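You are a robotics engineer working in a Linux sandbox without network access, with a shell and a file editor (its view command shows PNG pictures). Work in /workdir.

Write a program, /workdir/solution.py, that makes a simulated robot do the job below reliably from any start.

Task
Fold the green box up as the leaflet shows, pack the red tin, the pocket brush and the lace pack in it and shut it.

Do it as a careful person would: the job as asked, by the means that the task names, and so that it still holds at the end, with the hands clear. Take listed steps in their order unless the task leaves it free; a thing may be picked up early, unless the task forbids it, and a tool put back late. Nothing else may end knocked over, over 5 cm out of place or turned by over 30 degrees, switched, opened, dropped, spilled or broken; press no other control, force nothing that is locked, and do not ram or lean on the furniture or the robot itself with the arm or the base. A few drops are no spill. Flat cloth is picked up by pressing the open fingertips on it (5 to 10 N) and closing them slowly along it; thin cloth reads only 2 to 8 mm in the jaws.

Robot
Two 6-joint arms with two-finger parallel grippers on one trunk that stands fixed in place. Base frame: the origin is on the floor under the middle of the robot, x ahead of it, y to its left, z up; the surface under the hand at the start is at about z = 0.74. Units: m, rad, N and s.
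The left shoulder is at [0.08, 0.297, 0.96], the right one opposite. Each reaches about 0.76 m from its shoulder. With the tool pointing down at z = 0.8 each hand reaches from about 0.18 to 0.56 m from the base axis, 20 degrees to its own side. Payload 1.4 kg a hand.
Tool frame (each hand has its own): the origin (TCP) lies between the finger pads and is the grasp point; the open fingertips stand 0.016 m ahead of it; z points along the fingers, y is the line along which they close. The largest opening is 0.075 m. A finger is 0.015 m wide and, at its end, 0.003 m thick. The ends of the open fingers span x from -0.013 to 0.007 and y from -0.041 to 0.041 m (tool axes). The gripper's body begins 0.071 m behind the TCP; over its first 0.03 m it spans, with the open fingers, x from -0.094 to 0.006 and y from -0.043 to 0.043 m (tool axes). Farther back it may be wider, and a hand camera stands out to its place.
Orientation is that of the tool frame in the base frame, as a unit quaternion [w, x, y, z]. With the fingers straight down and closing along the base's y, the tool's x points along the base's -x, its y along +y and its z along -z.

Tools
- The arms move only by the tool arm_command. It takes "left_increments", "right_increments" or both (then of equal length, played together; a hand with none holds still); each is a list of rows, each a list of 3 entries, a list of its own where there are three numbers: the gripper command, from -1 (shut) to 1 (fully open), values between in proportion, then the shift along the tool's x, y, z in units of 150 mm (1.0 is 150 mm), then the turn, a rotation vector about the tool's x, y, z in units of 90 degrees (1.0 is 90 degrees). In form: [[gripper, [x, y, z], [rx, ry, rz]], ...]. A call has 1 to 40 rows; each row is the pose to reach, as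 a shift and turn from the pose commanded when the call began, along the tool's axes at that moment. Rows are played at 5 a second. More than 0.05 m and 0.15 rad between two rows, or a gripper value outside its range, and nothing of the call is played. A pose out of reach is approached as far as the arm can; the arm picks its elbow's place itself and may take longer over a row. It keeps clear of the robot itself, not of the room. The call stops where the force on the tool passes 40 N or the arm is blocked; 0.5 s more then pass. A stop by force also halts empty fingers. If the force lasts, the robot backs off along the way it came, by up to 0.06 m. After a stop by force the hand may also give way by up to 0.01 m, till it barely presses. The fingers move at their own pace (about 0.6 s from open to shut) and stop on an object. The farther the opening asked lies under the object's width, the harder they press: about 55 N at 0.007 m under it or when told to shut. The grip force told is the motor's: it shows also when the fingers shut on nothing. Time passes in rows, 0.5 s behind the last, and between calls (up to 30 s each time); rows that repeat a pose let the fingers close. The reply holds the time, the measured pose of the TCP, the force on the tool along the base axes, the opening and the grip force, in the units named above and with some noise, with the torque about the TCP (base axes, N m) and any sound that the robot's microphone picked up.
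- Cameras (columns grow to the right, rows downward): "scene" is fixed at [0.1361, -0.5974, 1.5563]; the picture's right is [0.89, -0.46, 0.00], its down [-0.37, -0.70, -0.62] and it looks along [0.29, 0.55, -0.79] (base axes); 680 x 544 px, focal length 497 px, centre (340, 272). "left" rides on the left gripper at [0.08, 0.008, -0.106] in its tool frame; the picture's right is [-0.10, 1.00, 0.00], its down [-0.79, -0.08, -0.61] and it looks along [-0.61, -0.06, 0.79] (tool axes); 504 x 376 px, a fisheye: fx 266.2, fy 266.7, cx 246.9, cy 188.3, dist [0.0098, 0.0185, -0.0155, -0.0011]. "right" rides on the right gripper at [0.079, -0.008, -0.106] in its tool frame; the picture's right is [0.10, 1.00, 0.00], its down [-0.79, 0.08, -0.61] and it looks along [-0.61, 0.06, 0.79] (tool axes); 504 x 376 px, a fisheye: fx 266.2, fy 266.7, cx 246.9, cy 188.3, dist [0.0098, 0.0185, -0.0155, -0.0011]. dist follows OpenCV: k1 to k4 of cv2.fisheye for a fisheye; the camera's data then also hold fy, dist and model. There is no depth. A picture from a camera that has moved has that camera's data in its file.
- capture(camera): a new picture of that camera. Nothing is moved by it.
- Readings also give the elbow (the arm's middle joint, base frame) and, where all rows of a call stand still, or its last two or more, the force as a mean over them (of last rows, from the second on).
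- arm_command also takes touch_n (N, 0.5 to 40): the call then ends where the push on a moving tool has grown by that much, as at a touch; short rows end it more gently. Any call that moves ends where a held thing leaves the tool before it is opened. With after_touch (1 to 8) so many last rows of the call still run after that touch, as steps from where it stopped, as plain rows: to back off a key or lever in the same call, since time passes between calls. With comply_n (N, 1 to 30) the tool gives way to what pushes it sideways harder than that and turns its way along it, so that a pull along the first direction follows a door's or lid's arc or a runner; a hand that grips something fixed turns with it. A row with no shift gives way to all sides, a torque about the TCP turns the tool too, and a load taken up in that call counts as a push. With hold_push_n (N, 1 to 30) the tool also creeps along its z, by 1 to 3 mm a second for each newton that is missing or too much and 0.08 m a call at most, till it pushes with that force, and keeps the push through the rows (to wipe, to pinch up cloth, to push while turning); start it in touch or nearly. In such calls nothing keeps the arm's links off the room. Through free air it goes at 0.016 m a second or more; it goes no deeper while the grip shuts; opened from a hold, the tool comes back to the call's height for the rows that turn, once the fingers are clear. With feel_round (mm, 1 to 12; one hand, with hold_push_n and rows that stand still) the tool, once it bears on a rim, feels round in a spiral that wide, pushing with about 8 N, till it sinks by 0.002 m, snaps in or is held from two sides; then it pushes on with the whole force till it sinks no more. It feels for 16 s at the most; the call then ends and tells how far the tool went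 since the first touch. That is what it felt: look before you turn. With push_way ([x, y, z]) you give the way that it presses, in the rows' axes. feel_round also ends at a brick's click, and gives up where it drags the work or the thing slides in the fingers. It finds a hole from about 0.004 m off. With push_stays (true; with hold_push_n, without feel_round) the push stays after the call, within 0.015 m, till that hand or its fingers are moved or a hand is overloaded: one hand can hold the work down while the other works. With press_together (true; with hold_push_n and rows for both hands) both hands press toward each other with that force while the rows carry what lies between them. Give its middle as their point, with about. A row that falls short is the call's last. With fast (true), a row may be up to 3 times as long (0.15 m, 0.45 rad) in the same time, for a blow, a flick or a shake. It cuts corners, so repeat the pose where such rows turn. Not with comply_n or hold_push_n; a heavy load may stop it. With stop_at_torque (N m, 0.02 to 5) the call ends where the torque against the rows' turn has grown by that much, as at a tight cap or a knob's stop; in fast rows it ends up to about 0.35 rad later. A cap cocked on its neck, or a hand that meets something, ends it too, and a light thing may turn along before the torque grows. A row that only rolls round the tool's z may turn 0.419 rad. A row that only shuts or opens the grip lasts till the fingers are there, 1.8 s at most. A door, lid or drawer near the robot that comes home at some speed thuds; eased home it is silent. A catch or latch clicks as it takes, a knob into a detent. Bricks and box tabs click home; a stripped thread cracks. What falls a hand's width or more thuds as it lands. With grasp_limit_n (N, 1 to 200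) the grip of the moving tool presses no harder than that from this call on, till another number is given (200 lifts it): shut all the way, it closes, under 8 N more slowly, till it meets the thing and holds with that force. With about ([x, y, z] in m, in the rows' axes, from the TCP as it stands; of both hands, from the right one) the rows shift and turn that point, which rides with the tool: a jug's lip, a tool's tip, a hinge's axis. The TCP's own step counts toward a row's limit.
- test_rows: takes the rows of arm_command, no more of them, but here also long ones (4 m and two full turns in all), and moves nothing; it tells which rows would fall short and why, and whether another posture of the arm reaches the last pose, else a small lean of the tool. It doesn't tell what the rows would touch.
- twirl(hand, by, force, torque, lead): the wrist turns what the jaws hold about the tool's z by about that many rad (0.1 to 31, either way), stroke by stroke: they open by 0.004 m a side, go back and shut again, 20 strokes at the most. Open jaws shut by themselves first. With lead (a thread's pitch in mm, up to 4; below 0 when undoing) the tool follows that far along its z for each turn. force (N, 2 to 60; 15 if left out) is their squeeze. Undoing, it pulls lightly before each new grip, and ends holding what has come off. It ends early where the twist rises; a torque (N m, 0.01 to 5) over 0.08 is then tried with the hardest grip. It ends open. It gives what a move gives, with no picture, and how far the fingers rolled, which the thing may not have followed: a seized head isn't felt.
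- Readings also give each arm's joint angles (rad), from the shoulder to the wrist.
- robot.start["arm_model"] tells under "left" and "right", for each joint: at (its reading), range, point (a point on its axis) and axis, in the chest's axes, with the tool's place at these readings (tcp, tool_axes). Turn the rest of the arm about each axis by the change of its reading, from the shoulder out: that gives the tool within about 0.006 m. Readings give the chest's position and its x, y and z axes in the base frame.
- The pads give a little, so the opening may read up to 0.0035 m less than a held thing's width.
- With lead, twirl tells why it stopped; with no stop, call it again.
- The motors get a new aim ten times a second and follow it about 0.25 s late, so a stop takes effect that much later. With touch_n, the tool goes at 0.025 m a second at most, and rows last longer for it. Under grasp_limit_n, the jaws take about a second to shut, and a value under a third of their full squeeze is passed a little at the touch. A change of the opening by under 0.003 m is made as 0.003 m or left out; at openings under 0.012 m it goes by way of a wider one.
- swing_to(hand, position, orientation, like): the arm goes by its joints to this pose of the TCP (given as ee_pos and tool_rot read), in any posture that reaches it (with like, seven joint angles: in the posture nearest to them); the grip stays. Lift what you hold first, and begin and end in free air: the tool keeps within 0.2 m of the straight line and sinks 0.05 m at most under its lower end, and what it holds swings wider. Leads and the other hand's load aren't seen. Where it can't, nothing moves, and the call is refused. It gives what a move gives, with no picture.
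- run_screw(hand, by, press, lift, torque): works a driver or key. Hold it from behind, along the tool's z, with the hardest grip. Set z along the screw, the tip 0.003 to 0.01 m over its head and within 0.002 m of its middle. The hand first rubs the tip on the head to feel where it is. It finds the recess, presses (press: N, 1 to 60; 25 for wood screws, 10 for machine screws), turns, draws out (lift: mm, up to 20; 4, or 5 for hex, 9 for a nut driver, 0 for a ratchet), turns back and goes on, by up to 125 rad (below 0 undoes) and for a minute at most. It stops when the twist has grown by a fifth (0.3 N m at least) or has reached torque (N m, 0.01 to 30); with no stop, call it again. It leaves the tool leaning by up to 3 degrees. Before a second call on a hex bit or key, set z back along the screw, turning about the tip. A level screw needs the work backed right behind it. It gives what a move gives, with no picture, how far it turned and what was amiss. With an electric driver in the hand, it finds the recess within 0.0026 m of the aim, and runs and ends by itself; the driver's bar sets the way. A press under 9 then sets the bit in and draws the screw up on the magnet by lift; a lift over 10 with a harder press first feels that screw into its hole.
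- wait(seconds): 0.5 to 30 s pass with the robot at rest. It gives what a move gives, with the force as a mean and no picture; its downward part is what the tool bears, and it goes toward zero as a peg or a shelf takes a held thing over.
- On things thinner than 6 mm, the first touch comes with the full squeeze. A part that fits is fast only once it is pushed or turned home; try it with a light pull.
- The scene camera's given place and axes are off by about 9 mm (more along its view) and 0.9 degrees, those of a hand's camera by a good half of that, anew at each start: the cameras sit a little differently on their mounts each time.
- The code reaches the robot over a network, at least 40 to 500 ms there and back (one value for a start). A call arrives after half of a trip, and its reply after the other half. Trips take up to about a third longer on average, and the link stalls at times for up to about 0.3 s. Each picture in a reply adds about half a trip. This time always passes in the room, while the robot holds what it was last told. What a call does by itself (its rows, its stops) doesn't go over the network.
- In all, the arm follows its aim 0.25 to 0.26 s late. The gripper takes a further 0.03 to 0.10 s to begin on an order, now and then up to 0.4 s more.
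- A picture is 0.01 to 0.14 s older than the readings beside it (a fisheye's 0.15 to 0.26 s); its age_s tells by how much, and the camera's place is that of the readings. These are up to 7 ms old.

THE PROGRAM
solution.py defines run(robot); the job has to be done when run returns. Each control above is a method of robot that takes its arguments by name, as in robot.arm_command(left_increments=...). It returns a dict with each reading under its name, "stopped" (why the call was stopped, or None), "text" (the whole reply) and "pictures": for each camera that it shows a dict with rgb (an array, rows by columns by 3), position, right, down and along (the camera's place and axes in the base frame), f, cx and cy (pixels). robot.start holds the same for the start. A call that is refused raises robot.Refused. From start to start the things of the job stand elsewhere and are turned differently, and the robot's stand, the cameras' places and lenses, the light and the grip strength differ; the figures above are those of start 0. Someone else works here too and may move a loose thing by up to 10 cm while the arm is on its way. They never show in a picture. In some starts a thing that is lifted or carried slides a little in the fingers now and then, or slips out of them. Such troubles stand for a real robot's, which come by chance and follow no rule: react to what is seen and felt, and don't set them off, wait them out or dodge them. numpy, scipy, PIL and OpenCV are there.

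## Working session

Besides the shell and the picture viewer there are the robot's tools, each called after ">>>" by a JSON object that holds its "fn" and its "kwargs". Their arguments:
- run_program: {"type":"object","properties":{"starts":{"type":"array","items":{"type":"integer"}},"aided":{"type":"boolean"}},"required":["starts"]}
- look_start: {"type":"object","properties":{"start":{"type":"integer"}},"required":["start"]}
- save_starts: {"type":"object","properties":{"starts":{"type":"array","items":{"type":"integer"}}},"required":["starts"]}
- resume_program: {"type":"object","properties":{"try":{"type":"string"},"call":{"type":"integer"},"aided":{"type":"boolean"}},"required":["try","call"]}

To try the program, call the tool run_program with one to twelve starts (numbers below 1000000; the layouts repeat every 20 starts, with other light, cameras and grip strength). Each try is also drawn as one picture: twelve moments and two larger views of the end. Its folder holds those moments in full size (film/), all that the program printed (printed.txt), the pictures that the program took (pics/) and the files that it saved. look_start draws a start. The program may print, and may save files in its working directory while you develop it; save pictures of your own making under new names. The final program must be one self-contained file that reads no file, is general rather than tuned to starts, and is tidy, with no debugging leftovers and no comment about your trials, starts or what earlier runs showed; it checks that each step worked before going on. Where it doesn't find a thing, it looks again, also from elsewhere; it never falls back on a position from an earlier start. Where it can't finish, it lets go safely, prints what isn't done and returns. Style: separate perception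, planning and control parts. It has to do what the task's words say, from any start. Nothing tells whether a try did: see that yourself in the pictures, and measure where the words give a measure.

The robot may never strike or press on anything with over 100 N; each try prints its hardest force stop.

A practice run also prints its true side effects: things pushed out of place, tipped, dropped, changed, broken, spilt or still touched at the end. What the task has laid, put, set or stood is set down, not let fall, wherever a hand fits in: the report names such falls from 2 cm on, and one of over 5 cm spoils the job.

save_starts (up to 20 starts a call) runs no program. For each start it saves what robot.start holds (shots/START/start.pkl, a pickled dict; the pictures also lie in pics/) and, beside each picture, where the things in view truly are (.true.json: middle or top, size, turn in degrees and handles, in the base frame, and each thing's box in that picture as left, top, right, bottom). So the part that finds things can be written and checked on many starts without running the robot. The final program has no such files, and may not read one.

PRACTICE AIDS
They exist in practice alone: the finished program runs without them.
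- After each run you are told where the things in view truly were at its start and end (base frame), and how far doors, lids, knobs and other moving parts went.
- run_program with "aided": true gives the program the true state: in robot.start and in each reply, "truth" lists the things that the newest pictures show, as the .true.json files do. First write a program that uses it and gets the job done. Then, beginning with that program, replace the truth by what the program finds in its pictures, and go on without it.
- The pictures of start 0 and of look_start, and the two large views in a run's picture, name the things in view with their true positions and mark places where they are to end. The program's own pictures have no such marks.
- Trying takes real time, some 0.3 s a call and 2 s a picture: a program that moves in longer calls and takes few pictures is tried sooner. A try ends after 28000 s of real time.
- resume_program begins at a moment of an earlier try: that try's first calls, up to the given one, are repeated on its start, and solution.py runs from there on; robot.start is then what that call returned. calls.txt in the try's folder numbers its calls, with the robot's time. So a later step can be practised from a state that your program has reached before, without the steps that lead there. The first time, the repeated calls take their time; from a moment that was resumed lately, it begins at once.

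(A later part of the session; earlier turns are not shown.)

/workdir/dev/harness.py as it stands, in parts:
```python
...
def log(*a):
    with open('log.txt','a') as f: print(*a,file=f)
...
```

>>> {"fn": "run_program", "kwargs": {"starts": [6,8,3], "aided": true}}

```text
start 6: the program ran to its end; ended at 2203 s after 888 calls; force stops 0; side effects: none; picture: runs/057_start6/film.png
truly, at the start (base frame, m): green box middle [0.394, -0.192, 0.741], turned -4.0 degrees; red tin middle [0.239, 0.274, 0.757], turned -96.0 degrees; green box inside top [0.395, -0.19, 0.743], turned -4.0 degrees; pocket brush middle [0.323, 0.265, 0.758], turned -96.0 degrees; lace pack middle [0.403, 0.256, 0.756], turned -96.0 degrees; goods board middle [0.313, 0.266, 0.744], turned -96.0 degrees; green box lid flap middle [0.414, 0.124, 0.741], turned to 0.0 degrees (shut 90.0, open 0.0); green box left back ear middle [0.281, -0.077, 0.741], turned to 0.0 degrees (shut 90.0, open 0.0); green box left lid wing middle [0.299, 0.034, 0.741], turned to 0.0 degrees (shut 90.0, open 0.0); green box lid middle [0.408, 0.024, 0.741], turned to 0.0 degrees (shut 90.0, open 0.0); green box left side middle [0.274, -0.185, 0.741], turned to -0.0 degrees (shut 90.0, open 0.0); green box back wall middle [0.401, -0.082, 0.741], turned to -0.0 degrees (shut 90.0, open 0.0); green box right lid wing middle [0.517, 0.02, 0.741], turned to 0.0 degrees (shut 90.0, open 0.0); green box left front ear middle [0.267, -0.292, 0.741], turned to -0.0 degrees (shut 90.0, open 0.0); green box right back ear middle [0.521, -0.092, 0.741], turned to 0.0 degrees (shut 90.0, open 0.0); green box front wall middle [0.388, -0.303, 0.741], turned to -0.0 degrees (shut 90.0, open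 0.0)
truly, at the end (base frame, m): goods board middle [0.313, 0.266, 0.744], turned -96.0 degrees; green box back wall middle [0.38, 0.183, 0.771], turned to 87.8 degrees (shut 90.0, open 0.0); green box left lid wing middle [0.289, 0.111, 0.779], turned to 93.2 degrees (shut 90.0, open 0.0); green box left side middle [0.282, 0.108, 0.771], turned to 89.3 degrees (shut 90.0, open 0.0); green box lid middle [0.374, 0.108, 0.801], turned to 91.0 degrees (shut 90.0, open 0.0)
truly, parts that move: green box lid flap turns from 90 (shut) to 0 (open) degrees: 0 at the start, 0 to 123.2 on the way, 88.7 at the end; green box left back ear turns from 90 (shut) to 0 (open) degrees: 0 at the start, -37.5 to 151.3 on the way, 89.5 at the end; green box left lid wing turns from 90 (shut) to 0 (open) degrees: 0 at the start, 0 to 157.1 on the way, 93.2 at the end; green box lid turns from 90 (shut) to 0 (open) degrees: 0 at the start, -1.1 to 91 on the way, 91 at the end; green box left side turns from 90 (shut) to 0 (open) degrees: -0 at the start, -0 to 150.5 on the way, 89.3 at the end; green box back wall turns from 90 (shut) to 0 (open) degrees: -0 at the start, -0.9 to 90.4 on the way, 87.8 at the end; green box right lid wing turns from 90 (shut) to 0 (open) degrees: 0 at the start, 0 to 158.4 on the way, 94.1 at the end; green box left front ear turns from 90 (shut) to 0 (open) degrees: -0 at the start, -37.2 to 151.1 on the way, 89.6 at the end
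END fr90 ri90 in89 ba88 li91 fl89 s+90 fe+90 be+90 w+94 s-89 fe-90 be-90 w-93

start 8: the program ran to its end; ended at 1644 s after 729 calls; force stops 1, the hardest at 90 N; side effects: none; picture: runs/057_start8/film.png
truly, at the start (base frame, m): green box middle [0.483, -0.056, 0.741], turned -165.0 degrees; red tin middle [0.542, 0.251, 0.757], turned -106.0 degrees; green box inside top [0.483, -0.058, 0.743], turned -165.0 degrees; pocket brush middle [0.624, 0.228, 0.758], turned -106.0 degrees; lace pack middle [0.701, 0.206, 0.756], turned -106.0 degrees; green box right side middle [0.367, -0.089, 0.741], turned to -0.0 degrees (shut 90.0, open 0.0); green box right front ear middle [0.338, 0.015, 0.741], turned to -0.0 degrees (shut 90.0, open 0.0); green box inner wall middle [0.436, 0.112, 0.741], turned to -0.0 degrees (shut 90.0, open 0.0); green box wall top middle [0.445, 0.082, 0.741], turned to -0.0 degrees (shut 90.0, open 0.0); green box right back ear middle [0.395, -0.192, 0.741], turned to 0.0 degrees (shut 90.0, open 0.0); green box front wall middle [0.453, 0.05, 0.741], turned to -0.0 degrees (shut 90.0, open 0.0); goods board middle [0.614, 0.231, 0.744], turned -106.0 degrees; green box left front ear middle [0.57, 0.079, 0.741], turned to -0.0 degrees (shut 90.0, open 0.0); green box back wall middle [0.512, -0.163, 0.741], turned to -0.0 degrees (shut 90.0, open 0.0); green box right lid wing middle [0.436, -0.297, 0.741], turned to 0.0 degrees (shut 90.0, open 0.0); green box left side middle [0.599, -0.024, 0.741], turned to 0.0 degrees (shut 90.0, open 0.0)
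truly, at the end (base frame, m): green box middle [0.344, 0.019, 0.742], turned 176.0 degrees; red tin middle [0.542, 0.251, 0.757], turned -106.0 degrees; green box inside top [0.344, 0.017, 0.743], turned 176.0 degrees; pocket brush middle [0.624, 0.228, 0.758], turned -106.0 degrees; lace pack middle [0.701, 0.206, 0.756], turned -106.0 degrees; green box lid flap middle [0.321, -0.298, 0.742], turned to 1.2 degrees (shut 90.0, open 0.0); green box inner wall middle [0.352, 0.13, 0.791], turned to 82.8 degrees (shut 90.0, open 0.0); green box right front ear middle [0.289, 0.102, 0.77], turned to 88.8 degrees (shut 90.0, open 0.0); green box front wall middle [0.352, 0.126, 0.755], turned to 28.4 degrees (shut 90.0, open 0.0); green box right lid wing middle [0.219, -0.192, 0.742], turned to 0.6 degrees (shut 90.0, open 0.0); green box lid middle [0.328, -0.197, 0.741], turned to 0.2 degrees (shut 90.0, open 0.0)
truly, parts that move: green box right side turns from 90 (shut) to 0 (open) degrees: -0 at the start, -0 to 154 on the way, 91.9 at the end; green box right front ear turns from 90 (shut) to 0 (open) degrees: -0 at the start, -49.8 to 151.5 on the way, 88.8 at the end; green box inner wall turns from 90 (shut) to 0 (open) degrees: -0 at the start, -0 to 139.8 on the way, 82.8 at the end; green box wall top turns from 90 (shut) to 0 (open) degrees: -0 at the start, -5.3 to 68.1 on the way, 36 at the end; green box right back ear turns from 90 (shut) to 0 (open) degrees: 0 at the start, -50.1 to 151.8 on the way, 84.9 at the end; green box front wall turns from 90 (shut) to 0 (open) degrees: -0 at the start, -0.6 to 90.6 on the way, 28.4 at the end; green box left front ear turns from 90 (shut) to 0 (open) degrees: -0 at the start, -31.1 to 151.4 on the way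, 86.5 at the end; green box back wall turns from 90 (shut) to 0 (open) degrees: -0 at the start, -2.6 to 1.3 on the way, -0.3 at the end
FAILED roll_front rolling the front wall over: it stands at 29 degrees
END fr28 ri36 in83 s+92 fe+89 be+85 s-90 fe-86 be-74

start 3: the program ran to its end; ended at 1889 s after 825 calls; force stops 0; side effects: none; picture: runs/057_start3/film.png
truly, at the start (base frame, m): green box middle [0.519, -0.04, 0.741], turned 143.0 degrees; red tin middle [0.589, 0.328, 0.757], turned 96.0 degrees; green box inside top [0.518, -0.042, 0.743], turned 143.0 degrees; pocket brush middle [0.504, 0.319, 0.758], turned 96.0 degrees; lace pack middle [0.424, 0.311, 0.756], turned 96.0 degrees; green box right back ear middle [0.358, -0.054, 0.741], turned to 0.0 degrees (shut 90.0, open 0.0); green box right lid wing middle [0.3, -0.151, 0.741], turned to 0.0 degrees (shut 90.0, open 0.0); green box right side middle [0.423, 0.032, 0.741], turned to -0.0 degrees (shut 90.0, open 0.0); green box back wall middle [0.453, -0.129, 0.741], turned to -0.0 degrees (shut 90.0, open 0.0); green box lid middle [0.39, -0.213, 0.741], turned to 0.0 degrees (shut 90.0, open 0.0); green box right front ear middle [0.488, 0.118, 0.741], turned to -0.0 degrees (shut 90.0, open 0.0); green box lid flap middle [0.329, -0.294, 0.741], turned to 0.0 degrees (shut 90.0, open 0.0); green box front wall middle [0.586, 0.048, 0.741], turned to -0.0 degrees (shut 90.0, open 0.0); green box left lid wing middle [0.475, -0.282, 0.741], turned to 0.0 degrees (shut 90.0, open 0.0); green box left back ear middle [0.551, -0.199, 0.741], turned to 0.0 degrees (shut 90.0, open 0.0); green box wall top middle [0.605, 0.074, 0.741], turned to -0.0 degrees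 (shut 90.0, open 0.0)
truly, at the end (base frame, m): green box middle [0.36, 0.025, 0.742], turned 177.0 degrees; red tin middle [0.589, 0.328, 0.757], turned 96.0 degrees; green box inside top [0.36, 0.023, 0.743], turned 177.0 degrees; pocket brush middle [0.504, 0.319, 0.758], turned 96.0 degrees; lace pack middle [0.424, 0.311, 0.756], turned 96.0 degrees; green box wall top middle [0.365, 0.142, 0.791], turned to 34.9 degrees (shut 90.0, open 0.0); goods board middle [0.514, 0.32, 0.744], turned 96.0 degrees; green box lid flap middle [0.344, -0.292, 0.742], turned to 0.4 degrees (shut 90.0, open 0.0); green box inner wall middle [0.364, 0.114, 0.799], turned to 83.2 degrees (shut 90.0, open 0.0); green box front wall middle [0.364, 0.124, 0.765], turned to 52.1 degrees (shut 90.0, open 0.0); green box right lid wing middle [0.24, -0.189, 0.742], turned to 0.3 degrees (shut 90.0, open 0.0)
truly, parts that move: green box right back ear turns from 90 (shut) to 0 (open) degrees: 0 at the start, -64.5 to 149.2 on the way, 71.8 at the end; green box right lid wing turns from 90 (shut) to 0 (open) degrees: 0 at the start, 0 to 0.3 on the way, 0.3 at the end; green box right side turns from 90 (shut) to 0 (open) degrees: -0 at the start, -0 to 158.2 on the way, 91.3 at the end; green box back wall turns from 90 (shut) to 0 (open) degrees: -0 at the start, -0.9 to 4.9 on the way, -0 at the end; green box lid turns from 90 (shut) to 0 (open) degrees: 0 at the start, 0 to 1.6 on the way, 0 at the end; green box right front ear turns from 90 (shut) to 0 (open) degrees: -0 at the start, -64.2 to 150.5 on the way, 88.7 at the end; green box lid flap turns from 90 (shut) to 0 (open) degrees: 0 at the start, 0 to 0.4 on the way, 0.4 at the end; green box front wall turns from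 90 (shut) to 0 (open) degrees: -0 at the start, -1.9 to 90.6 on the way, 52.1 at the end
FAILED roll_front rolling the front wall over: it stands at 51 degrees
END fr52 ri35 in83 s+91 fe+89 be+72 s-90 fe-89 be-52
```

```bash
cd /workdir && cat > dev/lg.sh <<'E'
#!/bin/sh
# compact log
for r in "$@"; do echo "== $r"; grep -v "left the tool" $r/log.txt | sed -E 's/ t[0-9]+ / /; s/ r1.00//; s/ p0.00//; s/ \| v3 0\.[789][0-9]/ |/; s/ at \([0-9,-]*\)//; s/ d \[ ?-?[0-5] +-?[0-5]\] -?[01]\.[0-9]//; s/ \|$//; s/ ~[012]\b//g; s/arm_command //' | cut -c1-140 | tr '\n' ';' ; echo; done
E
sh dev/lg.sh runs/057*; ls -l --time-style=+%T runs/057*/sur*.pkl runs/057*/log.txt | cut -c30-
```

```text
== runs/057_start3
survey 13 box (529,-19,146) off [ 9.8 20.9 -0.2  0.   0.   2.8] board (496,336,99) leaflet (730,-37,352);49 DONE survey ;71 o3 pry r r0.57 p1.34#41: s+15;88 o5 swing r p0.30#52: s+81 | d [-1 -8] -0.1;104 o7 drag r p0.37#37:  | d [-6 -7] 0.2;125 o9 pry r#0: s-25;144 o11 swing r r0.86#15: s-83;171 o13 press r#9: s-91 fe--21 be--22;206 o15 press r#0: s+94 fe+-34 be+-18 TRUE be+-34 | v5 0.91;207 DONE raise_sides s+94 fe+-34 be+-34 s-91 fe--22 be--22;230 o18 ear r#9 pin ~3: s+92 be+88 | d [-9  1] 2.5;241 o20 drag r p0.01#105 ~MOVED: ;257 o22 drag r p0.01#105: ;281 o25 ear r r0.77#15 pin ~3: be-90;305 o28 ear r#0 pin: fe+90;322 o30 drag r p0.01#90: ;348 o33 ear r r0.75#0 pin: fe-90;349 DONE turn_ears s+92 fe+89 be+88 s-90 fe-89 be-89;370 o35 pry r r0.81 p0.45#2: in12;391 o37 pry r r0.81 p0.45#2: in16;407 o39 drag r#90 ~3:  | d [-2  6] -0.2;476 o42 roll l r0.43#0 pin: fr52 ri24 in91 fe+85 TRUE ri33 in84 be+71 | v5 0.82 d [ 9 -4] -7.3;544 o45 roll l r0.52#0 pin:  TRUE ri35 in83 be+71 | v5 0.78 d [ 7 -7] -7.3;560 o47 drag r p0.30#116: ri25 in95 TRUE ri35 in83 be+71;577 o49 drag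 l p0.08#16: s+90 TRUE ri35 in83 be+71;643 o52 roll l r0.72 p0.08#2 pin: s+91 TRUE ri35 in82 be+71 be-52 | v5 0.76 d [ 5 -6] 2.8;659 o54 drag r p0.18#137: s-86 TRUE ri35 in81 be+71 be-52 | d [16 -4] -0.3;675 o56 drag r p0.01#0:  TRUE ri35 in81 be+72 be-52;740 o59 roll l r0.85 p0.23#6 pin: ri23 in96 s-89 TRUE ri35 in82 be+72 be-52 | v5 0.69 d [33 -2] 4.7;757 o61 drag l r0.98 p0.07#16:  TRUE ri35 in82 be+72 be-52;823 o64 roll l r0.91 p0.30#0 pin: ri25 s+92 TRUE ri35 in83 be+72 be-52 | v5 0.70 d [4 0] -5.8;FAILED rolling the front wall over: it stands at 51 degrees;
== runs/057_start6
survey 13 box (381,-193,356) off [-13.   -0.5  -0.    0.    0.   -0.3] board (312,260,84) leaflet (578,-150,4);48 DONE survey ;70 o3 pry r#0: s+23;89 o5 swing r#0: s+82;105 o7 drag r p0.05#0: ;134 o9 pry r r0.67 p0.05#48: s-24 | v5 0.97;151 o11 drag r p0.05#0: ;169 o13 swing l p0.30#26 ~3: s-82 fe--1;204 o15 press r#0: s-90 fe--18 be--21 | v5 0.98;232 o17 press r r0.71#9: s+88 fe+-13 be+-13;233 DONE raise_sides s+88 fe+-13 be+-13 s-90 fe--18 be--19;257 o20 ear r r0.73#0 pin ~5 ~3: be+91 be--19;281 o23 ear r#0 pin ~5: be-91;297 o25 drag r#105: ;321 o28 ear r r0.71#15 pin: fe+90;345 o31 ear r#9 pin: fe-90;346 DONE turn_ears s+88 fe+89 be+89 s-90 fe-89 be-89;367 o33 pry r r0.90 p0.45#47: in12;388 o35 pry r r0.89 p0.45#47: in15;  ! 437 heard: click, click;456 o38 roll r r0.63#7 pin: fr89 ri88 in90 s+90 TRUE ri78 in101 | v5 0.95;471 o40 seat r#0: ;472 DONE roll_front fr90 ri90 in89 s+90 fe+90 be+89 s-90 fe-90 be-89;488 o42 drag r#0: ;510 o44 pry l r0.75 p0.05#3: fl26;529 o46 swing l p0.06#1: fl74;550 o48 pry l p0.44#21: w+23;569 o50 swing l p0.13#12: w+75;585 o52 fold l#0: w+95;606 o54 pry l r0.61 p0.05#48 ~3: w-24;625 o56 swing l p0.07#31 ~3: w-70;641 o58 fold l p0.05#22 ~3: w-96;642 DONE crease_lid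 fr90 ri90 in89 fl72 s+90 fe+90 be+89 w+94 s-90 fe-90 be-89 w-94;660 o60 drag r#15: fl72;683 o63 lift l p0.20#12 pin ~3: ba17 fl74;714 o66 raise l p0.10#6 pin: ba40 li1;715 DONE raise_back fr90 ri90 in89 ba40 fl72 s+90 fe+90 be+90 w+94 s-90 fe-90 be-89 w-94;725 o67 goods red tin [-252.5  352.    17. ] 0;  transfer pick left 0.76 (90, -12, 8);  item drift 4;743 o70 goods red tin [43.1 10.7  9. ] 0;748 o71 goods pocket brush [-170.5  362.2   18.5] 0;  transfer pick left 0.84 (180, -24, 0);  item drift 4;766 o74 goods pocket brush [-24.3  43.8  10.5] 0;771 o75 goods lace pack [-91.4 367.5  16.5] 0;  transfer pick left 0.92 (180, -12, 0);  item drift 2;789 o78 goods lace pack [-27.  -15.7   8.5] 0;790 DONE pack fr90 ri90 in89 ba40 fl72 s+90 fe+90 be+90 w+94 s-90 fe-90 be-89 w-94;806 o80 drag r p0.12#150: ba35 be+87 | d [-7  1] 0.9;824 o83 shut l r0.98 p0.33#18 pin ~MOVED: be+88 w+97;885 o86 shut l r0.79 p0.26#16 pin ~5 ~4: ba87 li92 fl90 be+90 w+90 be-90 w-90 | v5 0.81;886 DONE shut fr90 ri90 in89 ba88 li91 fl89 s+90 fe+90 be+90 w+94 s-89 fe-90 be-90 w-93;
== runs/057_start8
survey 13 box (477,-50,197) off [-6.1  6.1 -0.4  0.   0.   1.6] board (608,228,75) leaflet (694,-204,4);48 DONE survey ;70 o3 pry r r0.58 p0.45#47 ~3: s+11;91 o5 pry r r0.54 p0.45#47: s+18;109 o7 swing l p0.40#98: s+70;126 o9 drag r r0.97 p0.08#32 ~4: ;147 o11 pry r#0: s-18;166 o13 swing r#0: s-82 fe--1;193 o15 press r#9: s-89 fe--14 be--15;209 o17 drag r p0.01#60: ;235 o19 swing l p0.30#26: s+82 | v5 0.97;262 o21 press r#0: s+92 fe+-25 be+-26;263 DONE raise_sides s+92 fe+-25 be+-25 s-88 fe--15 be--15;287 o24 ear r#9 pin: be+91;303 o26 drag r p0.01#90: ;327 o29 ear r r0.78#15 pin: be-90;351 o32 ear r#0 pin ~4: fe+90;367 o34 drag r p0.01#105: ;  ! 369 left hand out of reach, approached as far as the arm can: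 row 23 (row 23: the arm would meet the robot's body; short by 0.009 m and ;394 o37 ear r r0.64#0 pin: fe-90;395 DONE turn_ears s+92 fe+89 be+89 s-90 fe-89 be-89;416 o39 pry r r0.92 p0.50#5 ~3: in13;437 o41 pry r r0.91 p0.50#5: in19;453 o43 drag r r0.98 p0.14#108: ;518 o46 roll l r0.65#0 pin ~4: fr54 ri57 in57 fe+92 TRUE ri33 in83 | v5 0.76 d [-3  3] 3.0;576 o49 roll l r0.89#0 pin ~3: fr36 ri60 s+90 fe+89 fe-85 TRUE ri34 in82 | d [  4 -43] -4.2;642 o52 roll l r0.80 p0.08#2 pin ~3: fr47 ri58 in66 be+86 s-91 TRUE fr52 ri34 in83 be-74 | v5 0.75 d [ 5 -6] 3.4;661 o54 roll l p0.30#0 pin ~MOVED: fr52 ri38 in80 s-90 TRUE be-74 | v5 0.84;  ! 707 stopped in row 4 (left hand): the force on the tool passed its limit at 90 N (the readings are from after the stop); the commanded p;726 o57 roll l p0.30#0 pin: fr29 ri36 in84 fe-86 TRUE be-74 | v5 0.65 d [13 43] 4.1;FAILED rolling the front wall over: it stands at 29 degrees;
453 08:49:01 runs/057_start3/log.txt
054 08:13:40 runs/057_start3/sur001.pkl
707 08:44:13 runs/057_start6/log.txt
576 08:13:44 runs/057_start6/sur001.pkl
057 08:39:39 runs/057_start8/log.txt
458 08:13:39 runs/057_start8/sur001.pkl
```

```bash
cd /workdir && wc -l src/*.py dev/*.py && cat src/f_folds.py
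```

```text
   124 src/a_geometry.py
   123 src/b_arm.py
   144 src/c_box.py
   454 src/d_vision.py
   298 src/e_planning.py
   306 src/f_folds.py
   193 src/g_actions.py
   180 src/h_control.py
   389 src/i_job.py
    13 dev/a10.py
     9 dev/a11.py
    15 dev/a3.py
    30 dev/a4.py
    48 dev/a5.py
    40 dev/a6.py
    13 dev/a7.py
    13 dev/a8.py
     5 dev/a9.py
     7 dev/all.py
    12 dev/ap.py
     8 dev/ap2.py
    12 dev/bias.py
    26 dev/cam.py
    51 dev/dry.py
    22 dev/e1.py
    29 dev/e2.py
    20 dev/e3.py
     5 dev/g1.py
    13 dev/g2.py
    10 dev/g3.py
   125 dev/harness.py
    22 dev/lay.py
    72 dev/lib.py
     9 dev/m2.py
    22 dev/maps.py
    85 dev/model.py
     8 dev/mont.py
    15 dev/sh.py
     6 dev/sh2.py
     8 dev/sh3.py
    21 dev/shade.py
    11 dev/sub.py
    15 dev/t1.py
    10 dev/t2.py
     6 dev/t3.py
    15 dev/t4.py
    14 dev/tr.py
     1 dev/x1.py
    10 dev/x2.py
  3087 total
# =============================================================================
# Planning: the strokes that fold a crease
# =============================================================================

KEEP = 0.57  # the share of a held fold that the card keeps
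HOOKED = 82  # the front wall stands this steeply only while the inner wall hooks over the ears
GOODS_SQUEEZE = 9.0


def polar(radius, degrees):
    return radius * np.array([math.cos(math.radians(degrees)), math.sin(math.radians(degrees))])


def spaced(first, last, step):
    return np.linspace(first, last, max(1, math.ceil(abs(last - first) / step)) + 1)


class Stance:
    """How a hand stands at a crease: spun about its fingers, and tilted along the crease.

    Points are (x, z) in mm in the crease's frame; `lean` turns the hand the way the crease folds.
    """

    def __init__(self, crease, spin, tilt):
        self.crease = crease
        self.R = turn((1, 0, 0), tilt) @ axes_zy(-UP, (1, 0, 0)) @ turn(UP, spin)
        self.outer = round(self.R[0, 1])
        slope = self.R[2, 0] if abs(tilt) < 60 else 0
        self.corner = TIP[0] if abs(slope) < 0.05 else TIP_CORNERS[int(slope < 0)]

    def way(self, point, lean, gap, finger=0, opening=None, force=(0, 0)):
        """Puts the outer (1) or inner (-1) fingertip, or the middle between them (0), on a point."""
        at = (self.corner, self.outer * finger * gap / 2, 16)
        way = place(self.crease.R @ turn((0, -1, 0), lean) @ self.R, self.crease([point[0] * MM, 0, point[1] * MM]),
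                    gap if opening is None else opening, at)
        return way.pushing(self.crease.R @ [force[0], 0, force[1]], at)


def pry(stance, length, angle, top):
    """Lifts a panel off the table: one fingertip presses it by the crease, the other grips its edge."""
    foot, gap = 5.0, length - 5.0

    def held(lean, opening, press):
        point = polar(foot + lean / 12, lean) + polar(1.5, lean + 90)
        return stance.way(point, lean - 3, gap, -1, opening, (0, -press))

    def spread(height, inner=0.0, outer=0.0):
        way = stance.way((foot - 2, height), -2.7, gap + 8, -1, force=(0, -inner))
        return way.pushing(-UP * outer, (stance.corner, stance.outer * (gap + 8) / 2, 16))

    eased = 0.55 * top + 8
    gripping = held(0, 0, 20).pushing(-UP * 3, (stance.corner, stance.outer * gap / 2, 16))
    return [Stroke([spread(30 + length * math.sin(math.radians(angle))), spread(10)], 10),
            Stroke([spread(1.5), spread(1.5, 20, 3)], 5),
            Stroke([gripping] * 3, 10, hold=0.5, grasp_limit_n=7), Stroke([held(2, 0, 21)] * 3, 10, hold=0.5, grasp_limit_n=16),
            Stroke([held(lean, 0, 21) for lean in spaced(2, top, 10)], 6, hold=2.0 if top > 45 else 7.0),
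            Stroke([held(eased, 0, 18)], 10),
            Stroke([held(eased, gap + 12, 6), held(eased, gap + 12, 0).backed(25)], 10, grasp_limit_n=200)]


def swing(stance, radius, angle, top, press, hold):
    """Turns a clamped panel about its crease, holds it there, eases it back and lets go."""
    def held(at, gap=0, force=0):
        return stance.way(polar(radius, at), at - 90, gap).pushing(-UP * force)

    rest = max(KEEP * top + 3, min(angle, 80))
    return [Stroke([held(at, 0, press) for at in spaced(angle, top, 12)], 11, hold=hold),
            Stroke([held(at) for at in spaced(top, rest, 12)] + [held(rest, gap) for gap in (12, 20, 28)], 12)]


def raise_and_swing(stance, length, angle, top):
    """Shuts the jaws on a half-raised panel while lifting with its edge, then swings it on to `top`."""
    depth = min(length * math.sin(math.radians(angle)) - 3, 24)

    def closing(at, slack=0.0, force=0.0):
        gap = depth / math.tan(math.radians(at)) + 3 / math.sin(math.radians(at))
        tip = polar(length, at) + [1.5 + slack, -depth]
        return stance.way(tip, 0, min(gap + 2 * slack, 75), 1, force=(0, -force))

    around = closing(angle, 6)
    gaps = spaced(depth / math.tan(math.radians(angle)), 0, 3.5)
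    strokes = [Stroke([around.backed(depth + 15), around], 10),
               Stroke([closing(math.degrees(math.atan2(depth, gap)), 0, 3) for gap in gaps], 6),
               *swing(stance, length - depth, 90, top, 4, 7.0)]
    return strokes + [Stroke([strokes[-1].ways[-1].backed(depth + 15)], 15)]


def fold_over(stance, length, angle, top, steepest):
    """One fingertip stands on the parent panel while the other closes on a standing panel and presses it far over."""
    foot = min(57, 66 - length * math.cos(math.radians(angle)))
    stand, flat = np.array([-foot, 2.8]), steepest + 90

    def way(at, slack=0.0, press=1.0):
        late = max(at - flat, 0) / (top - flat)
        if late:
            span = polar(polar(1, flat) @ stand, at) + polar(1.5, at - 90) - stand
            lean, gap = math.degrees(math.atan2(span[1], span[0])), np.linalg.norm(span)
        else:
            lean = np.interp(at, (angle, 105), (4, steepest))
            gap = min((polar(length, at) - stand) @ polar(1, lean) + 1.5 + slack, 75)
        held = stance.way(stand, lean, gap, -1, gap - late * press, press * np.array([-4 * late, -20 + 10 * late]))
        return held.pushing(-UP * 18 * late * press, (stance.corner, stance.outer * gap / 2, 16))

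    around, free = way(angle, 12, 0), way(angle, 75, 0)
    return [Stroke([around.backed(length + 12), around.backed(8)], 10), Stroke([around, way(angle, 12)], 5),
            Stroke([way(at) for at in np.r_[spaced(angle, flat, 10), spaced(flat, top, 9)[1:]]], 5, hold=8.0),
            Stroke([way(at, 2, 0.7) for at in spaced(top, 100, 15)[1:]] + [free, free.backed(length + 12)], 10)]


def press_over(stance, length, angle, top):
    """Presses on the edge of a standing panel and walks it over and down."""
    def on_edge(at, force, above=0.0):
        tip = polar(length, at) + [1.5, 1.5 * abs(math.cos(math.radians(at))) + above]
        return stance.way(tip, 0, 0, force=(-0.25 * force if at < 115 else 0, -force))

    rest = KEEP * top
    return [Stroke([on_edge(angle, 0, 25), on_edge(angle, 0, 5)], 10),
            Stroke([on_edge(angle, 0), on_edge(angle + 2, 5)], 4),
            Stroke([on_edge(at, np.interp(at, (110, 150), (5, 8))) for at in spaced(angle, top, 12)[1:]], 6, hold=9.0,
                   firm=10, settle=1.2),
            Stroke([on_edge(at, 0) for at in spaced(top, rest + 15, 10)] + [on_edge(rest + 15, 0, 25)], 8)]


def ear_radius(stance):
    """How far from its crease an ear is held, so that the slanted edge of the finger stays clear of the side wall."""
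    slant = stance.R @ [-1, 0, -1]
    return max(36.0, 21.5 - 22 * slant[2] / abs(slant[1]))


def roll_ear(stance, angle, top):
    """Clamps an upright ear from above and rolls it about its crease."""
    around = stance.way(polar(ear_radius(stance), angle), angle - 90, 30)
    strokes = [Stroke([around.backed(40), around], 10), *swing(stance, ear_radius(stance), angle, top, 2, 6.0)]
    return strokes + [Stroke([strokes[-1].ways[-1].backed(40)], 15)]


def carry(stance, angle, lean, shift):
    """Clamps a standing wall and slides the whole box by a rigid shift."""
    opening = 28 + 24 * abs(math.cos(math.radians(angle - lean)))
    around, held = stance.way(polar(46, angle) - polar(12, 90 + lean), lean, opening), stance.way(polar(34, 90 + lean), lean, 0)
    count = math.ceil(max(np.linalg.norm((shift @ held.pose).minus(held.pose) * [1, 1, 1, 0, 0, 0.3]) / 0.03, 1))
    ways = [Way((held.pose.towards(shift @ held.pose, share)).shifted(UP * MM), 0.0) for share in np.arange(count + 1) / count]
    free = around.moved(shift)
    return [Stroke([around.backed(40), around], 10), Stroke([held] * 2, 4), Stroke(ways, 12), Stroke([free] * 2, 4),
            Stroke([free.backed(40)], 12)]


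def roll_over(stance, *angles):
    """Raises the front wall and rolls the inner wall over it.

    The inner fingertip pushes near the rim, so that the rim's crease gives first, then slides down to the tabs.
    The outer finger takes over the front wall, and the jaws squeeze the tabs over the base to their slots.
    """
    front, rim, inner = (PANELS[name].length for name in ("front", "rim", "inner"))
    hooked, pried = angles[0] >= HOOKED, min(angles[2], 25)
    #          front wall, rim, inner wall, fingertip from the edge, lean, outer finger's slack
    stages = np.array([[0, 0, pried, 18, -30, 0], [35, 4, pried + 5, 21, -30, 10], [65, 6, pried + 8, 25, -25, 20],
                       [88, 8, pried + 12, 30, -18, 20], [90, 25, 38, 32, -12, 16], [90, 55, 40, 32, -8, 12],
                       [90, 80, 42, 31, -4, 5], [90, 90, 45, 22, 0, 0], [90, 90, 50, 12, 2, 0], [90, 90, 62, 11, 3, 0],
                       [90, 88, 74, 11, 3, 0]], float)
    stages[:, :3] = np.maximum(stages[:, :3], 0 if hooked else np.minimum(angles, stages[-1, :3]))

    def way(up, over, down, inset, lean, slack):
        edge = polar(front, up) + polar(rim, up + over) + polar(inner, up + over + down)
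        slope, across = max(up + over + down, 105 + lean), polar(1, lean)
        tip = edge - polar(inset, slope) + polar(3, slope - 90) + polar(2.1, lean - 45)
        gap = (polar(front, up) + polar(1.5, up - 90) - tip) @ across + slack
        return stance.way(tip, lean, float(np.clip(min(gap, (tip[1] - 8) / max(-across[1], 0.01)), 0, 75)), -1)

    def run(first, last):
        return [way(*np.array([np.interp(at, range(len(stages)), column) for column in stages.T]))
                for at in spaced(first, last, 0.34)]

    def pinch(gap):
        return stance.way((-0.5, 15), 3, gap, 1, gap if gap > 10 else 0)

    def lever(lean, couple, press):
        held = stance.way(np.array([-3.5, front]) + polar(43, lean - 90), lean, 9.8, 1, 0, (0, -press))
        held.wrench[3:] += stance.crease.R @ [0, -couple, 0]
        return held

    if hooked:
        before = way(*stages[8, :5], 8)
        rolling = [Stroke([before.raised(60)]), Stroke([before]), Stroke(run(8, 10), 5, firm=12)]
    else:
        before = Way(way(*stages[0]).pose.shifted(stance.crease.R[:, 0] * 10 * MM), 0.0)
        rolling = [Stroke([before.raised(35), before]), Stroke(run(0, 3), 8, firm=8), Stroke(run(3, 10), 5, firm=12)]
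    free = stance.way((-3.4, 19), 0, 30)
    return [*rolling, Stroke([pinch(gap) for gap in (19, 15, 9.8, 9.8, 9.8, 9.8)], 5),
            Stroke([lever(*step) for step in ((3, 1, 14), (5, 1.8, 16), (8, 2.4, 18), (12, 2.6, 18), (14, 2.8, 18))], 5,
                   until_click=True),
            Stroke([lever(3, 0, 0)] + [free] * 3 + [free.backed(70)], 12)]


def lid_point(back, lid, along, off):
    """A point so many mm along the lid and off its outside, in the frame of the back wall's crease."""
    return polar(PANELS["back"].length, back) + polar(along, back + lid) + polar(off, back + lid - 90)


def flap_point(back, lid, flap, along, off):
    slope = back + lid + flap
    return lid_point(back, lid, PANELS["lid"].length, 0) + polar(along, slope) + polar(off, slope - 90)


def lift_lid(box, along, spin, tilt, top):
    """Starts the back wall's crease: the clamped flap lifts the lid off the table, pulling it straight."""
    back, lid, flap = (box.angles[name] for name in ("back", "lid", "flap"))

    def held(at, gap=0, pull=0):
        folds = {"back": at, "lid": lid + pull * 3}
        stance = Stance(box.folded(folds).crease("flap", along), spin, tilt)
        return stance.way(polar(26, flap), flap - 90, gap, force=(pull, 0)).folding(folds)

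    rest = KEEP * top - 9
    return [Stroke([held(back, 28).backed(40), held(back, 28)], 10), Stroke([held(back)] * 2),
            Stroke([held(at, 0, min(at - back, 16) / 8) for at in spaced(back, top, 8)], 12, hold=5.0),
            Stroke([held(at) for at in spaced(top, rest, 8)] + [held(rest, 32)] * 2 + [held(rest, 32).backed(45)], 14)]


def on_lid(stance, folds, lean, gap, off=0.0, force=0.0):
    """Puts the rear fingertip on the outside of the lid, or its flank under the lid's edge while that is low."""
    edge, slope = lid_point(folds["back"], folds["lid"], PANELS["lid"].length, 0), folds["back"] + folds["lid"]
    slope = max(slope, 106 + lean)
    blunt = 3 * max(1 - gap / 6, 0) * max(math.sin(math.radians(lean - slope + 270)), 0)
    tip = edge - polar(min(48, edge[1] - 18), slope) + polar(3 + blunt + off, slope - 90) + polar(2.1, lean - 135)
    return stance.way(tip, lean, gap, 1, force=polar(force, slope + 105)).folding(folds)


def raise_back(stance, back, lid, top):
    """Stands the back wall up by pushing on the lid, holds it there and lets it spring back."""
    def way(wall, bend=0.0, off=0.0, force=0.0):
        return on_lid(stance, {"back": wall, "lid": lid + bend}, -50, 0, off, force)

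    rest = KEEP * top - 7
    return [Stroke([way(back, 0, 14).backed(50), way(back, 0, 14)], 10),
            Stroke([way(wall, min(wall - back, 12), 0, 2) for wall in spaced(back, top, 9)], 9, hold=7.0, firm=5),
            Stroke([way(wall) for wall in spaced(top, rest, 10)] + [way(rest, 0, 18), way(rest, 0, 18).backed(60)], 14)]


def shut(stance, back, lid, flap):
    """Pushes the lid over with the rear fingertip; the front one folds the flap in behind the rim."""
    def way(wall, cover, lean, gap, off=0.0, force=0.0, tuck=flap):
        return on_lid(stance, {"back": wall, "lid": cover, "flap": tuck}, lean, gap, off, force)

    def tucking(cover, tuck, force):
        reach = lid_point(90, cover, 105, 3) - flap_point(90, cover, tuck, 33, 3)
        lean, gap = math.degrees(math.atan2(reach[1], reach[0])), np.linalg.norm(reach) - 3
        push = polar(force, cover + 255)
        return way(90, cover, lean, gap, 0, 1, tuck).pushing(stance.crease.R @ [push[0], 0, push[1]],
                                                             (stance.corner, -stance.outer * gap / 2, 16))

    bent = min(lid + (90 - back) / 3, 50)
    before, flush = way(back, lid, -50, 0, 15), way(90, 90, 0, 51, tuck=90)
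    rising = [way(wall, np.interp(wall, (back, 90), (lid, bent)), -50, 0, 0, 1.5) for wall in spaced(back, 90, 8)]
    over = [way(90, cover, -48, 0, 0, 2) for cover in spaced(bent, 55, 8)[1:]]
    return [Stroke([before.backed(50), before], 10), Stroke(rising + over, 8, firm=5),
            Stroke([way(90, 55, -42, 72, 0, 2), way(90, 58, -22, 72, 0, 2), tucking(60, flap, 0)], 6, firm=5),
            Stroke([tucking(61, tuck, 5) for tuck in spaced(flap, 114, 11)[1:]], 5, firm=7, settle=1.5),
            Stroke([tucking(cover, 114, 5) for cover in spaced(61, 76, 4)[1:]], 5, firm=7),
            Stroke([way(90, 79, 14, 54, 0, 2, 95), way(90, 84, 0, 54, 0, 3, 92)], 5),
            Stroke([flush.pushing(-UP * force) for force in (4, 12)], 5, hold=1.5),
            Stroke([flush, flush.raised(60)], 10)]


def pin(R, point, force, drag, hold):
    """Presses the fingertips on a point of the card, and takes them off again."""
    down = place(R, point, 0)
    approach = [down.raised(12).backed(55), down.raised(8)]
    return [Stroke(approach, 15),
            Stroke([down, down.pushing(-UP * force), down.pushing(drag - UP * force)], 6, hold),
            Stroke([down] + approach[::-1], 15)]


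def grip_on(item, R):
    """The tool pose whose pads lie over the middle of an item, the fingertips just clear of what it rests on."""
    pad, half = np.array([-3, 0, 8]) * MM, item.half[1]
    lowest = min((R @ (np.array([x * MM, y, TIP_AHEAD]) - pad))[2] for x in TIP_CORNERS for y in (-half, half))
    return Pose(item.pose.p + UP * (3 * MM - item.half[2] - lowest) - R @ pad, R)


def pick(item, R):
    around = Way(grip_on(item, R), min(2 * item.half[1] + 26 * MM, MAX_GAP))
    held = Way(around.pose, 2 * item.half[1])
    return [Stroke([around.backed(20).raised(30), around.backed(20), around], 8),
            Stroke([held] * 7, carrying=True, grasp_limit_n=GOODS_SQUEEZE),
            Stroke([held.raised(20), held.backed(20).raised(30)], carrying=True)]


def put(pose, width):
    held, free = Way(pose, width), Way(pose, width + 10 * MM)
    return [Stroke([held.backed(40).raised(45), held.backed(20).raised(10), held.raised(8)], carrying=True),
            Stroke([held, held.pushing(-UP * 2)], 4, carrying=True), Stroke([free] * 4, grasp_limit_n=200),
            Stroke([free.backed(20), free.backed(40).raised(45)], 10)]


def rake(item, way, distance, tilt, spin):
    """Draws an item some way nearer with the fingertips hooked behind it."""
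    R = axes_zx(-UP - way * math.tan(math.radians(tilt)), way) @ turn(UP, spin)
    corner, hook = (TIP_CORNERS[1], 0, 16) if spin == 0 else TIP, 8 * MM
    behind = abs(way @ item.pose.R[:, :2]) @ item.half[:2] + hook * math.tan(math.radians(tilt + (spin != 0) * 12))
    first, last = (place(R, item.pose.p + way * (along - behind) + UP * (item.half[2] - hook), 0, corner)
                   for along in (-8 * MM, distance))
    return [Stroke([first.raised(25).backed(15), first.raised(14), first], 8), Stroke([last], 6),
            Stroke([last.raised(14), last.raised(25).backed(15)], 8)]
```

```bash
cd /workdir && cat src/c_box.py src/a_geometry.py
```

```text
# =============================================================================
# Box model: panels on hinges, in mm on the flat blank. The roll-over front wall
# lies towards -y, the lid towards +y; side +1 is at +x and side -1 at -x.
# =============================================================================

TABLE_Z = 0.74
CARD = 3 * MM
BOARD, BOARD_LABEL = np.array([120, 280, 8]) * MM, 25 * MM
LEAFLET, LEAFLET_LEAN = np.array([410, 315]) * MM, 30.0
GOODS = {"red tin": np.array([54, 54, 18]) * MM, "pocket brush": np.array([85, 28, 21]) * MM,
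         "lace pack": np.array([80, 36, 17]) * MM}


def mirrored(outline, x=1, y=1):
    return [(a * x, b * y) for a, b in outline][::x * y]


def symmetric(half):
    return half + mirrored(half, x=-1)


class Panel:
    def __init__(self, name, parent, pivot, axis, outline):
        self.name, self.parent = name, parent
        self.pivot, self.axis = np.array([*pivot, 0.0]) * MM, np.array([*axis, 0.0])
        self.outline = np.array(outline, float) * MM
        edges = np.roll(self.outline, -1, 0) - self.outline
        self.normals = np.column_stack([edges[:, 1], -edges[:, 0]]) / np.linalg.norm(edges, axis=1)[:, None]
        self.offsets = np.sum(self.normals * self.outline, 1)
        self.length = self.reach().max() / MM

    def reach(self):
        """How far each corner lies out from the hinge."""
        return (self.outline - self.pivot[:2]) @ cross(UP, self.axis)[:2]

    def beyond(self, xy):
        """How far points lie outside the outline (negative inside)."""
        return (self.normals @ xy.T - self.offsets[:, None]).max(0)


def make_panels():
    side = [(91.5, -78.2), (149.4, -78.2), (149.4, 78.2), (91.5, 78.2)]
    ear = [(95, 78.2), (147.5, 78.2), (147.5, 117.5), (137.3, 137.7), (95, 137.7)]
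    wing = [(87.1, 144.9), (99.7, 148.9), (112.5, 159.6), (125.3, 177.6), (136.6, 199.9), (136.6, 266), (87.1, 285.3)]
    panels = [Panel("base", None, (0, 0), (1, 0), symmetric([(91.5, -81.5), (91.5, 81.5)])),
              Panel("front", "base", (0, -81.5), (-1, 0), symmetric([(91, -139.5), (91, -81.5)])),
              Panel("rim", "front", (0, -139.5), (-1, 0), symmetric([(88.3, -146.3), (88.3, -139.5)])),
              Panel("inner", "rim", (0, -146.3), (-1, 0), symmetric([(85.8, -202.4), (88.3, -146.3)])),
              Panel("back", "base", (0, 81.5), (1, 0), symmetric([(91, 81.5), (91, 139.5)])),
              Panel("lid", "back", (0, 139.5), (1, 0), symmetric([(87.1, 139.5), (87.1, 292.7)])),
              Panel("flap", "lid", (0, 292.7), (1, 0), symmetric([(82, 292.7), (70.3, 342.4)]))]
    for s in (1, -1):
        panels += [Panel(("side", s), "base", (91.5 * s, 0), (0, -s), mirrored(side, s)),
                   Panel(("front ear", s), ("side", s), (0, -78.2), (-1, 0), mirrored(ear, s, -1)),
                   Panel(("back ear", s), ("side", s), (0, 78.2), (1, 0), mirrored(ear, s)),
                   Panel(("wing", s), "lid", (87.1 * s, 0), (0, -s), mirrored(wing, s))]
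    return {panel.name: panel for panel in panels}


PANELS = make_panels()
HINGES = [name for name in PANELS if name != "base"]


def title(name):
    return name if isinstance(name, str) else name[0]


def hinges_above(name):
    return [] if name == "base" else [name] + hinges_above(PANELS[name].parent)


def family(name):
    """A panel and all that hang on it."""
    return [other for other in HINGES if name in hinges_above(other)]


def edge_samples(panel, step=0.006):
    """Points along a panel's outline and the outward direction at each."""
    points, outward = [], []
    for a, b, normal in zip(panel.outline, np.roll(panel.outline, -1, 0), panel.normals):
        count = max(1, round(np.linalg.norm(b - a) / step))
        points += [[*(a + (b - a) * (k + 0.5) / count), 0.0] for k in range(count)]
        outward += [[*normal, 0.0]] * count
    points = np.array(points)
    on_tab = (points[:, 1] < -202 * MM) & (abs(abs(points[:, 0]) - 50.5 * MM) < 15.5 * MM)
    points[on_tab, 1] -= 2.6 * MM
    return points, np.array(outward)


def cut_edges(panel):
    """Which points of a panel's outline lie on no crease."""
    creases = [each for each in PANELS.values() if each.parent and panel.name in (each.name, each.parent)]
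    return np.all([abs((EDGES[panel.name][0] - each.pivot) @ cross(UP, each.axis)) > 0.5 * MM for each in creases], 0)


EDGES = {name: edge_samples(panel) for name, panel in PANELS.items()}
CUT = {name: cut_edges(panel) for name, panel in PANELS.items()}


class Box:
    """Where the box stands (origin on the table under its middle) and its fold angles in degrees."""

    def __init__(self, pose, angles=None):
        self.pose = pose
        self.angles = {name: 0.0 for name in HINGES} | (angles or {})

    def folded(self, angles):
        return Box(self.pose, self.angles | angles)

    def frames(self):
        frames = {"base": self.pose @ Pose((0, 0, CARD / 2))}
        for name in HINGES:
            panel = PANELS[name]
            frames[name] = frames[panel.parent] @ Pose.hinge(panel.pivot, panel.axis * math.radians(self.angles[name]))
        return frames

    def at(self, x, y, z):
        return self.pose(np.array([x, y, z]) * MM)

    def on(self, name, x, y, z=0.0):
        return self.frames()[name](np.array([x, y, z]) * MM)

    def crease(self, name, along=0.0):
        """A hinge's frame, `along` mm from its middle: x runs out over the unfolded panel, z off its parent."""
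        panel = PANELS[name]
        out, corners = cross(UP, panel.axis), panel.outline[np.argsort(panel.reach())[:2]]
        origin = panel.pivot + panel.axis * (np.r_[corners.mean(0), 0] @ panel.axis - along * MM)
        return self.frames()[panel.parent] @ Pose(origin, axes_zx(UP, out))

    def way(self, x, y, z):
        return self.pose.R @ unit([x, y, z])


def cast(frames, origin, rays):
    """Distance along each ray to the nearest of some panels, and how far the face that it meets looks up."""
    nearest, upness = np.full(len(rays), np.inf), np.zeros(len(rays))
    for name, frame in frames.items():
        o, d = (origin - frame.p) @ frame.R, rays @ frame.R
        t = -o[2] / np.where(abs(d[:, 2]) < 1e-9, 1e-9, d[:, 2])
        hit = (t > 0) & (t < nearest) & (PANELS[name].beyond(o[:2] + d[:, :2] * t[:, None]) < 0.3 * MM)
        nearest[hit], upness[hit] = t[hit], frame.R[2, 2] * np.sign(o[2])
    return nearest, upness


import copy
import functools
import itertools
import math
import re

import cv2
import numpy as np
from scipy.optimize import least_squares

MM = 0.001
UP = np.array([0.0, 0.0, 1.0])
HANDS = ("left", "right")


class Failure(Exception):
    """A step could not be completed."""


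# =============================================================================
# Geometry
# =============================================================================

def unit(v):
    v = np.asarray(v, float)
    return v / np.linalg.norm(v)


def cross(a, b):
    return np.array([a[1] * b[2] - a[2] * b[1], a[2] * b[0] - a[0] * b[2], a[0] * b[1] - a[1] * b[0]])


def rotation(vector):
    return cv2.Rodrigues(np.asarray(vector, float))[0]


def rotation_vector(matrix):
    skew = 0.5 * np.array([matrix[2, 1] - matrix[1, 2], matrix[0, 2] - matrix[2, 0], matrix[1, 0] - matrix[0, 1]])
    sine, cosine = np.linalg.norm(skew), 0.5 * (np.trace(matrix) - 1)
    if sine < 1e-4:
        return skew if cosine > 0 else cv2.Rodrigues(np.ascontiguousarray(matrix))[0].ravel()
    return skew * (math.atan2(sine, cosine) / sine)


def turn(axis, degrees):
    return rotation(unit(axis) * math.radians(degrees))


def bearing_of(vector):
    return math.degrees(math.atan2(vector[1], vector[0]))


def wrap(degrees):
    return (degrees + 180.0) % 360.0 - 180.0


class Pose:
    """A rigid transform."""

    def __init__(self, p=(0, 0, 0), R=None):
        self.p = np.array(p, float)
        self.R = np.eye(3) if R is None else np.array(R, float)

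    @staticmethod
    def planar(x, y, z, yaw):
        return Pose((x, y, z), turn(UP, yaw))

    @staticmethod
    def from_quaternion(p, q):
        q = unit(q)
        size = np.linalg.norm(q[1:])
        return Pose(p, rotation(q[1:] * (2 * math.atan2(size, q[0]) / max(size, 1e-12))))

    @staticmethod
    def hinge(point, vector):
        R = rotation(vector)
        return Pose(point - R @ point, R)

    def quaternion(self):
        v = rotation_vector(self.R)
        angle = np.linalg.norm(v)
        return [math.cos(angle / 2)] + (v * (math.sin(angle / 2) / max(angle, 1e-12))).tolist()

    def yaw(self):
        return bearing_of(self.R[:, 0])

    def __matmul__(self, other):
        return Pose(self.p + self.R @ other.p, self.R @ other.R)

    def __call__(self, points):
        return np.asarray(points, float) @ self.R.T + self.p

    def inverse(self):
        return Pose(-self.R.T @ self.p, self.R.T)

    def shifted(self, shift):
        return Pose(self.p + shift, self.R)

    def nudged(self, twist):
        return Pose(self.p + twist[:3], rotation(twist[3:]) @ self.R)

    def minus(self, other):
        return np.r_[self.p - other.p, rotation_vector(self.R @ other.R.T)]

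    def apart(self, other, lever=0.15):
        """About how far the points within `lever` of the origin move between two poses."""
        return np.linalg.norm(self.minus(other) * [1, 1, 1, lever, lever, lever])

    def towards(self, other, share):
        return self.nudged(other.minus(self) * share)


def axes_zx(z, x):
    z = unit(z)
    x = unit(np.asarray(x, float) - z * (z @ x))
    return np.column_stack([x, cross(z, x), z])


def axes_zy(z, y):
    z = unit(z)
    y = unit(np.asarray(y, float) - z * (z @ y))
    return np.column_stack([cross(y, z), y, z])
```

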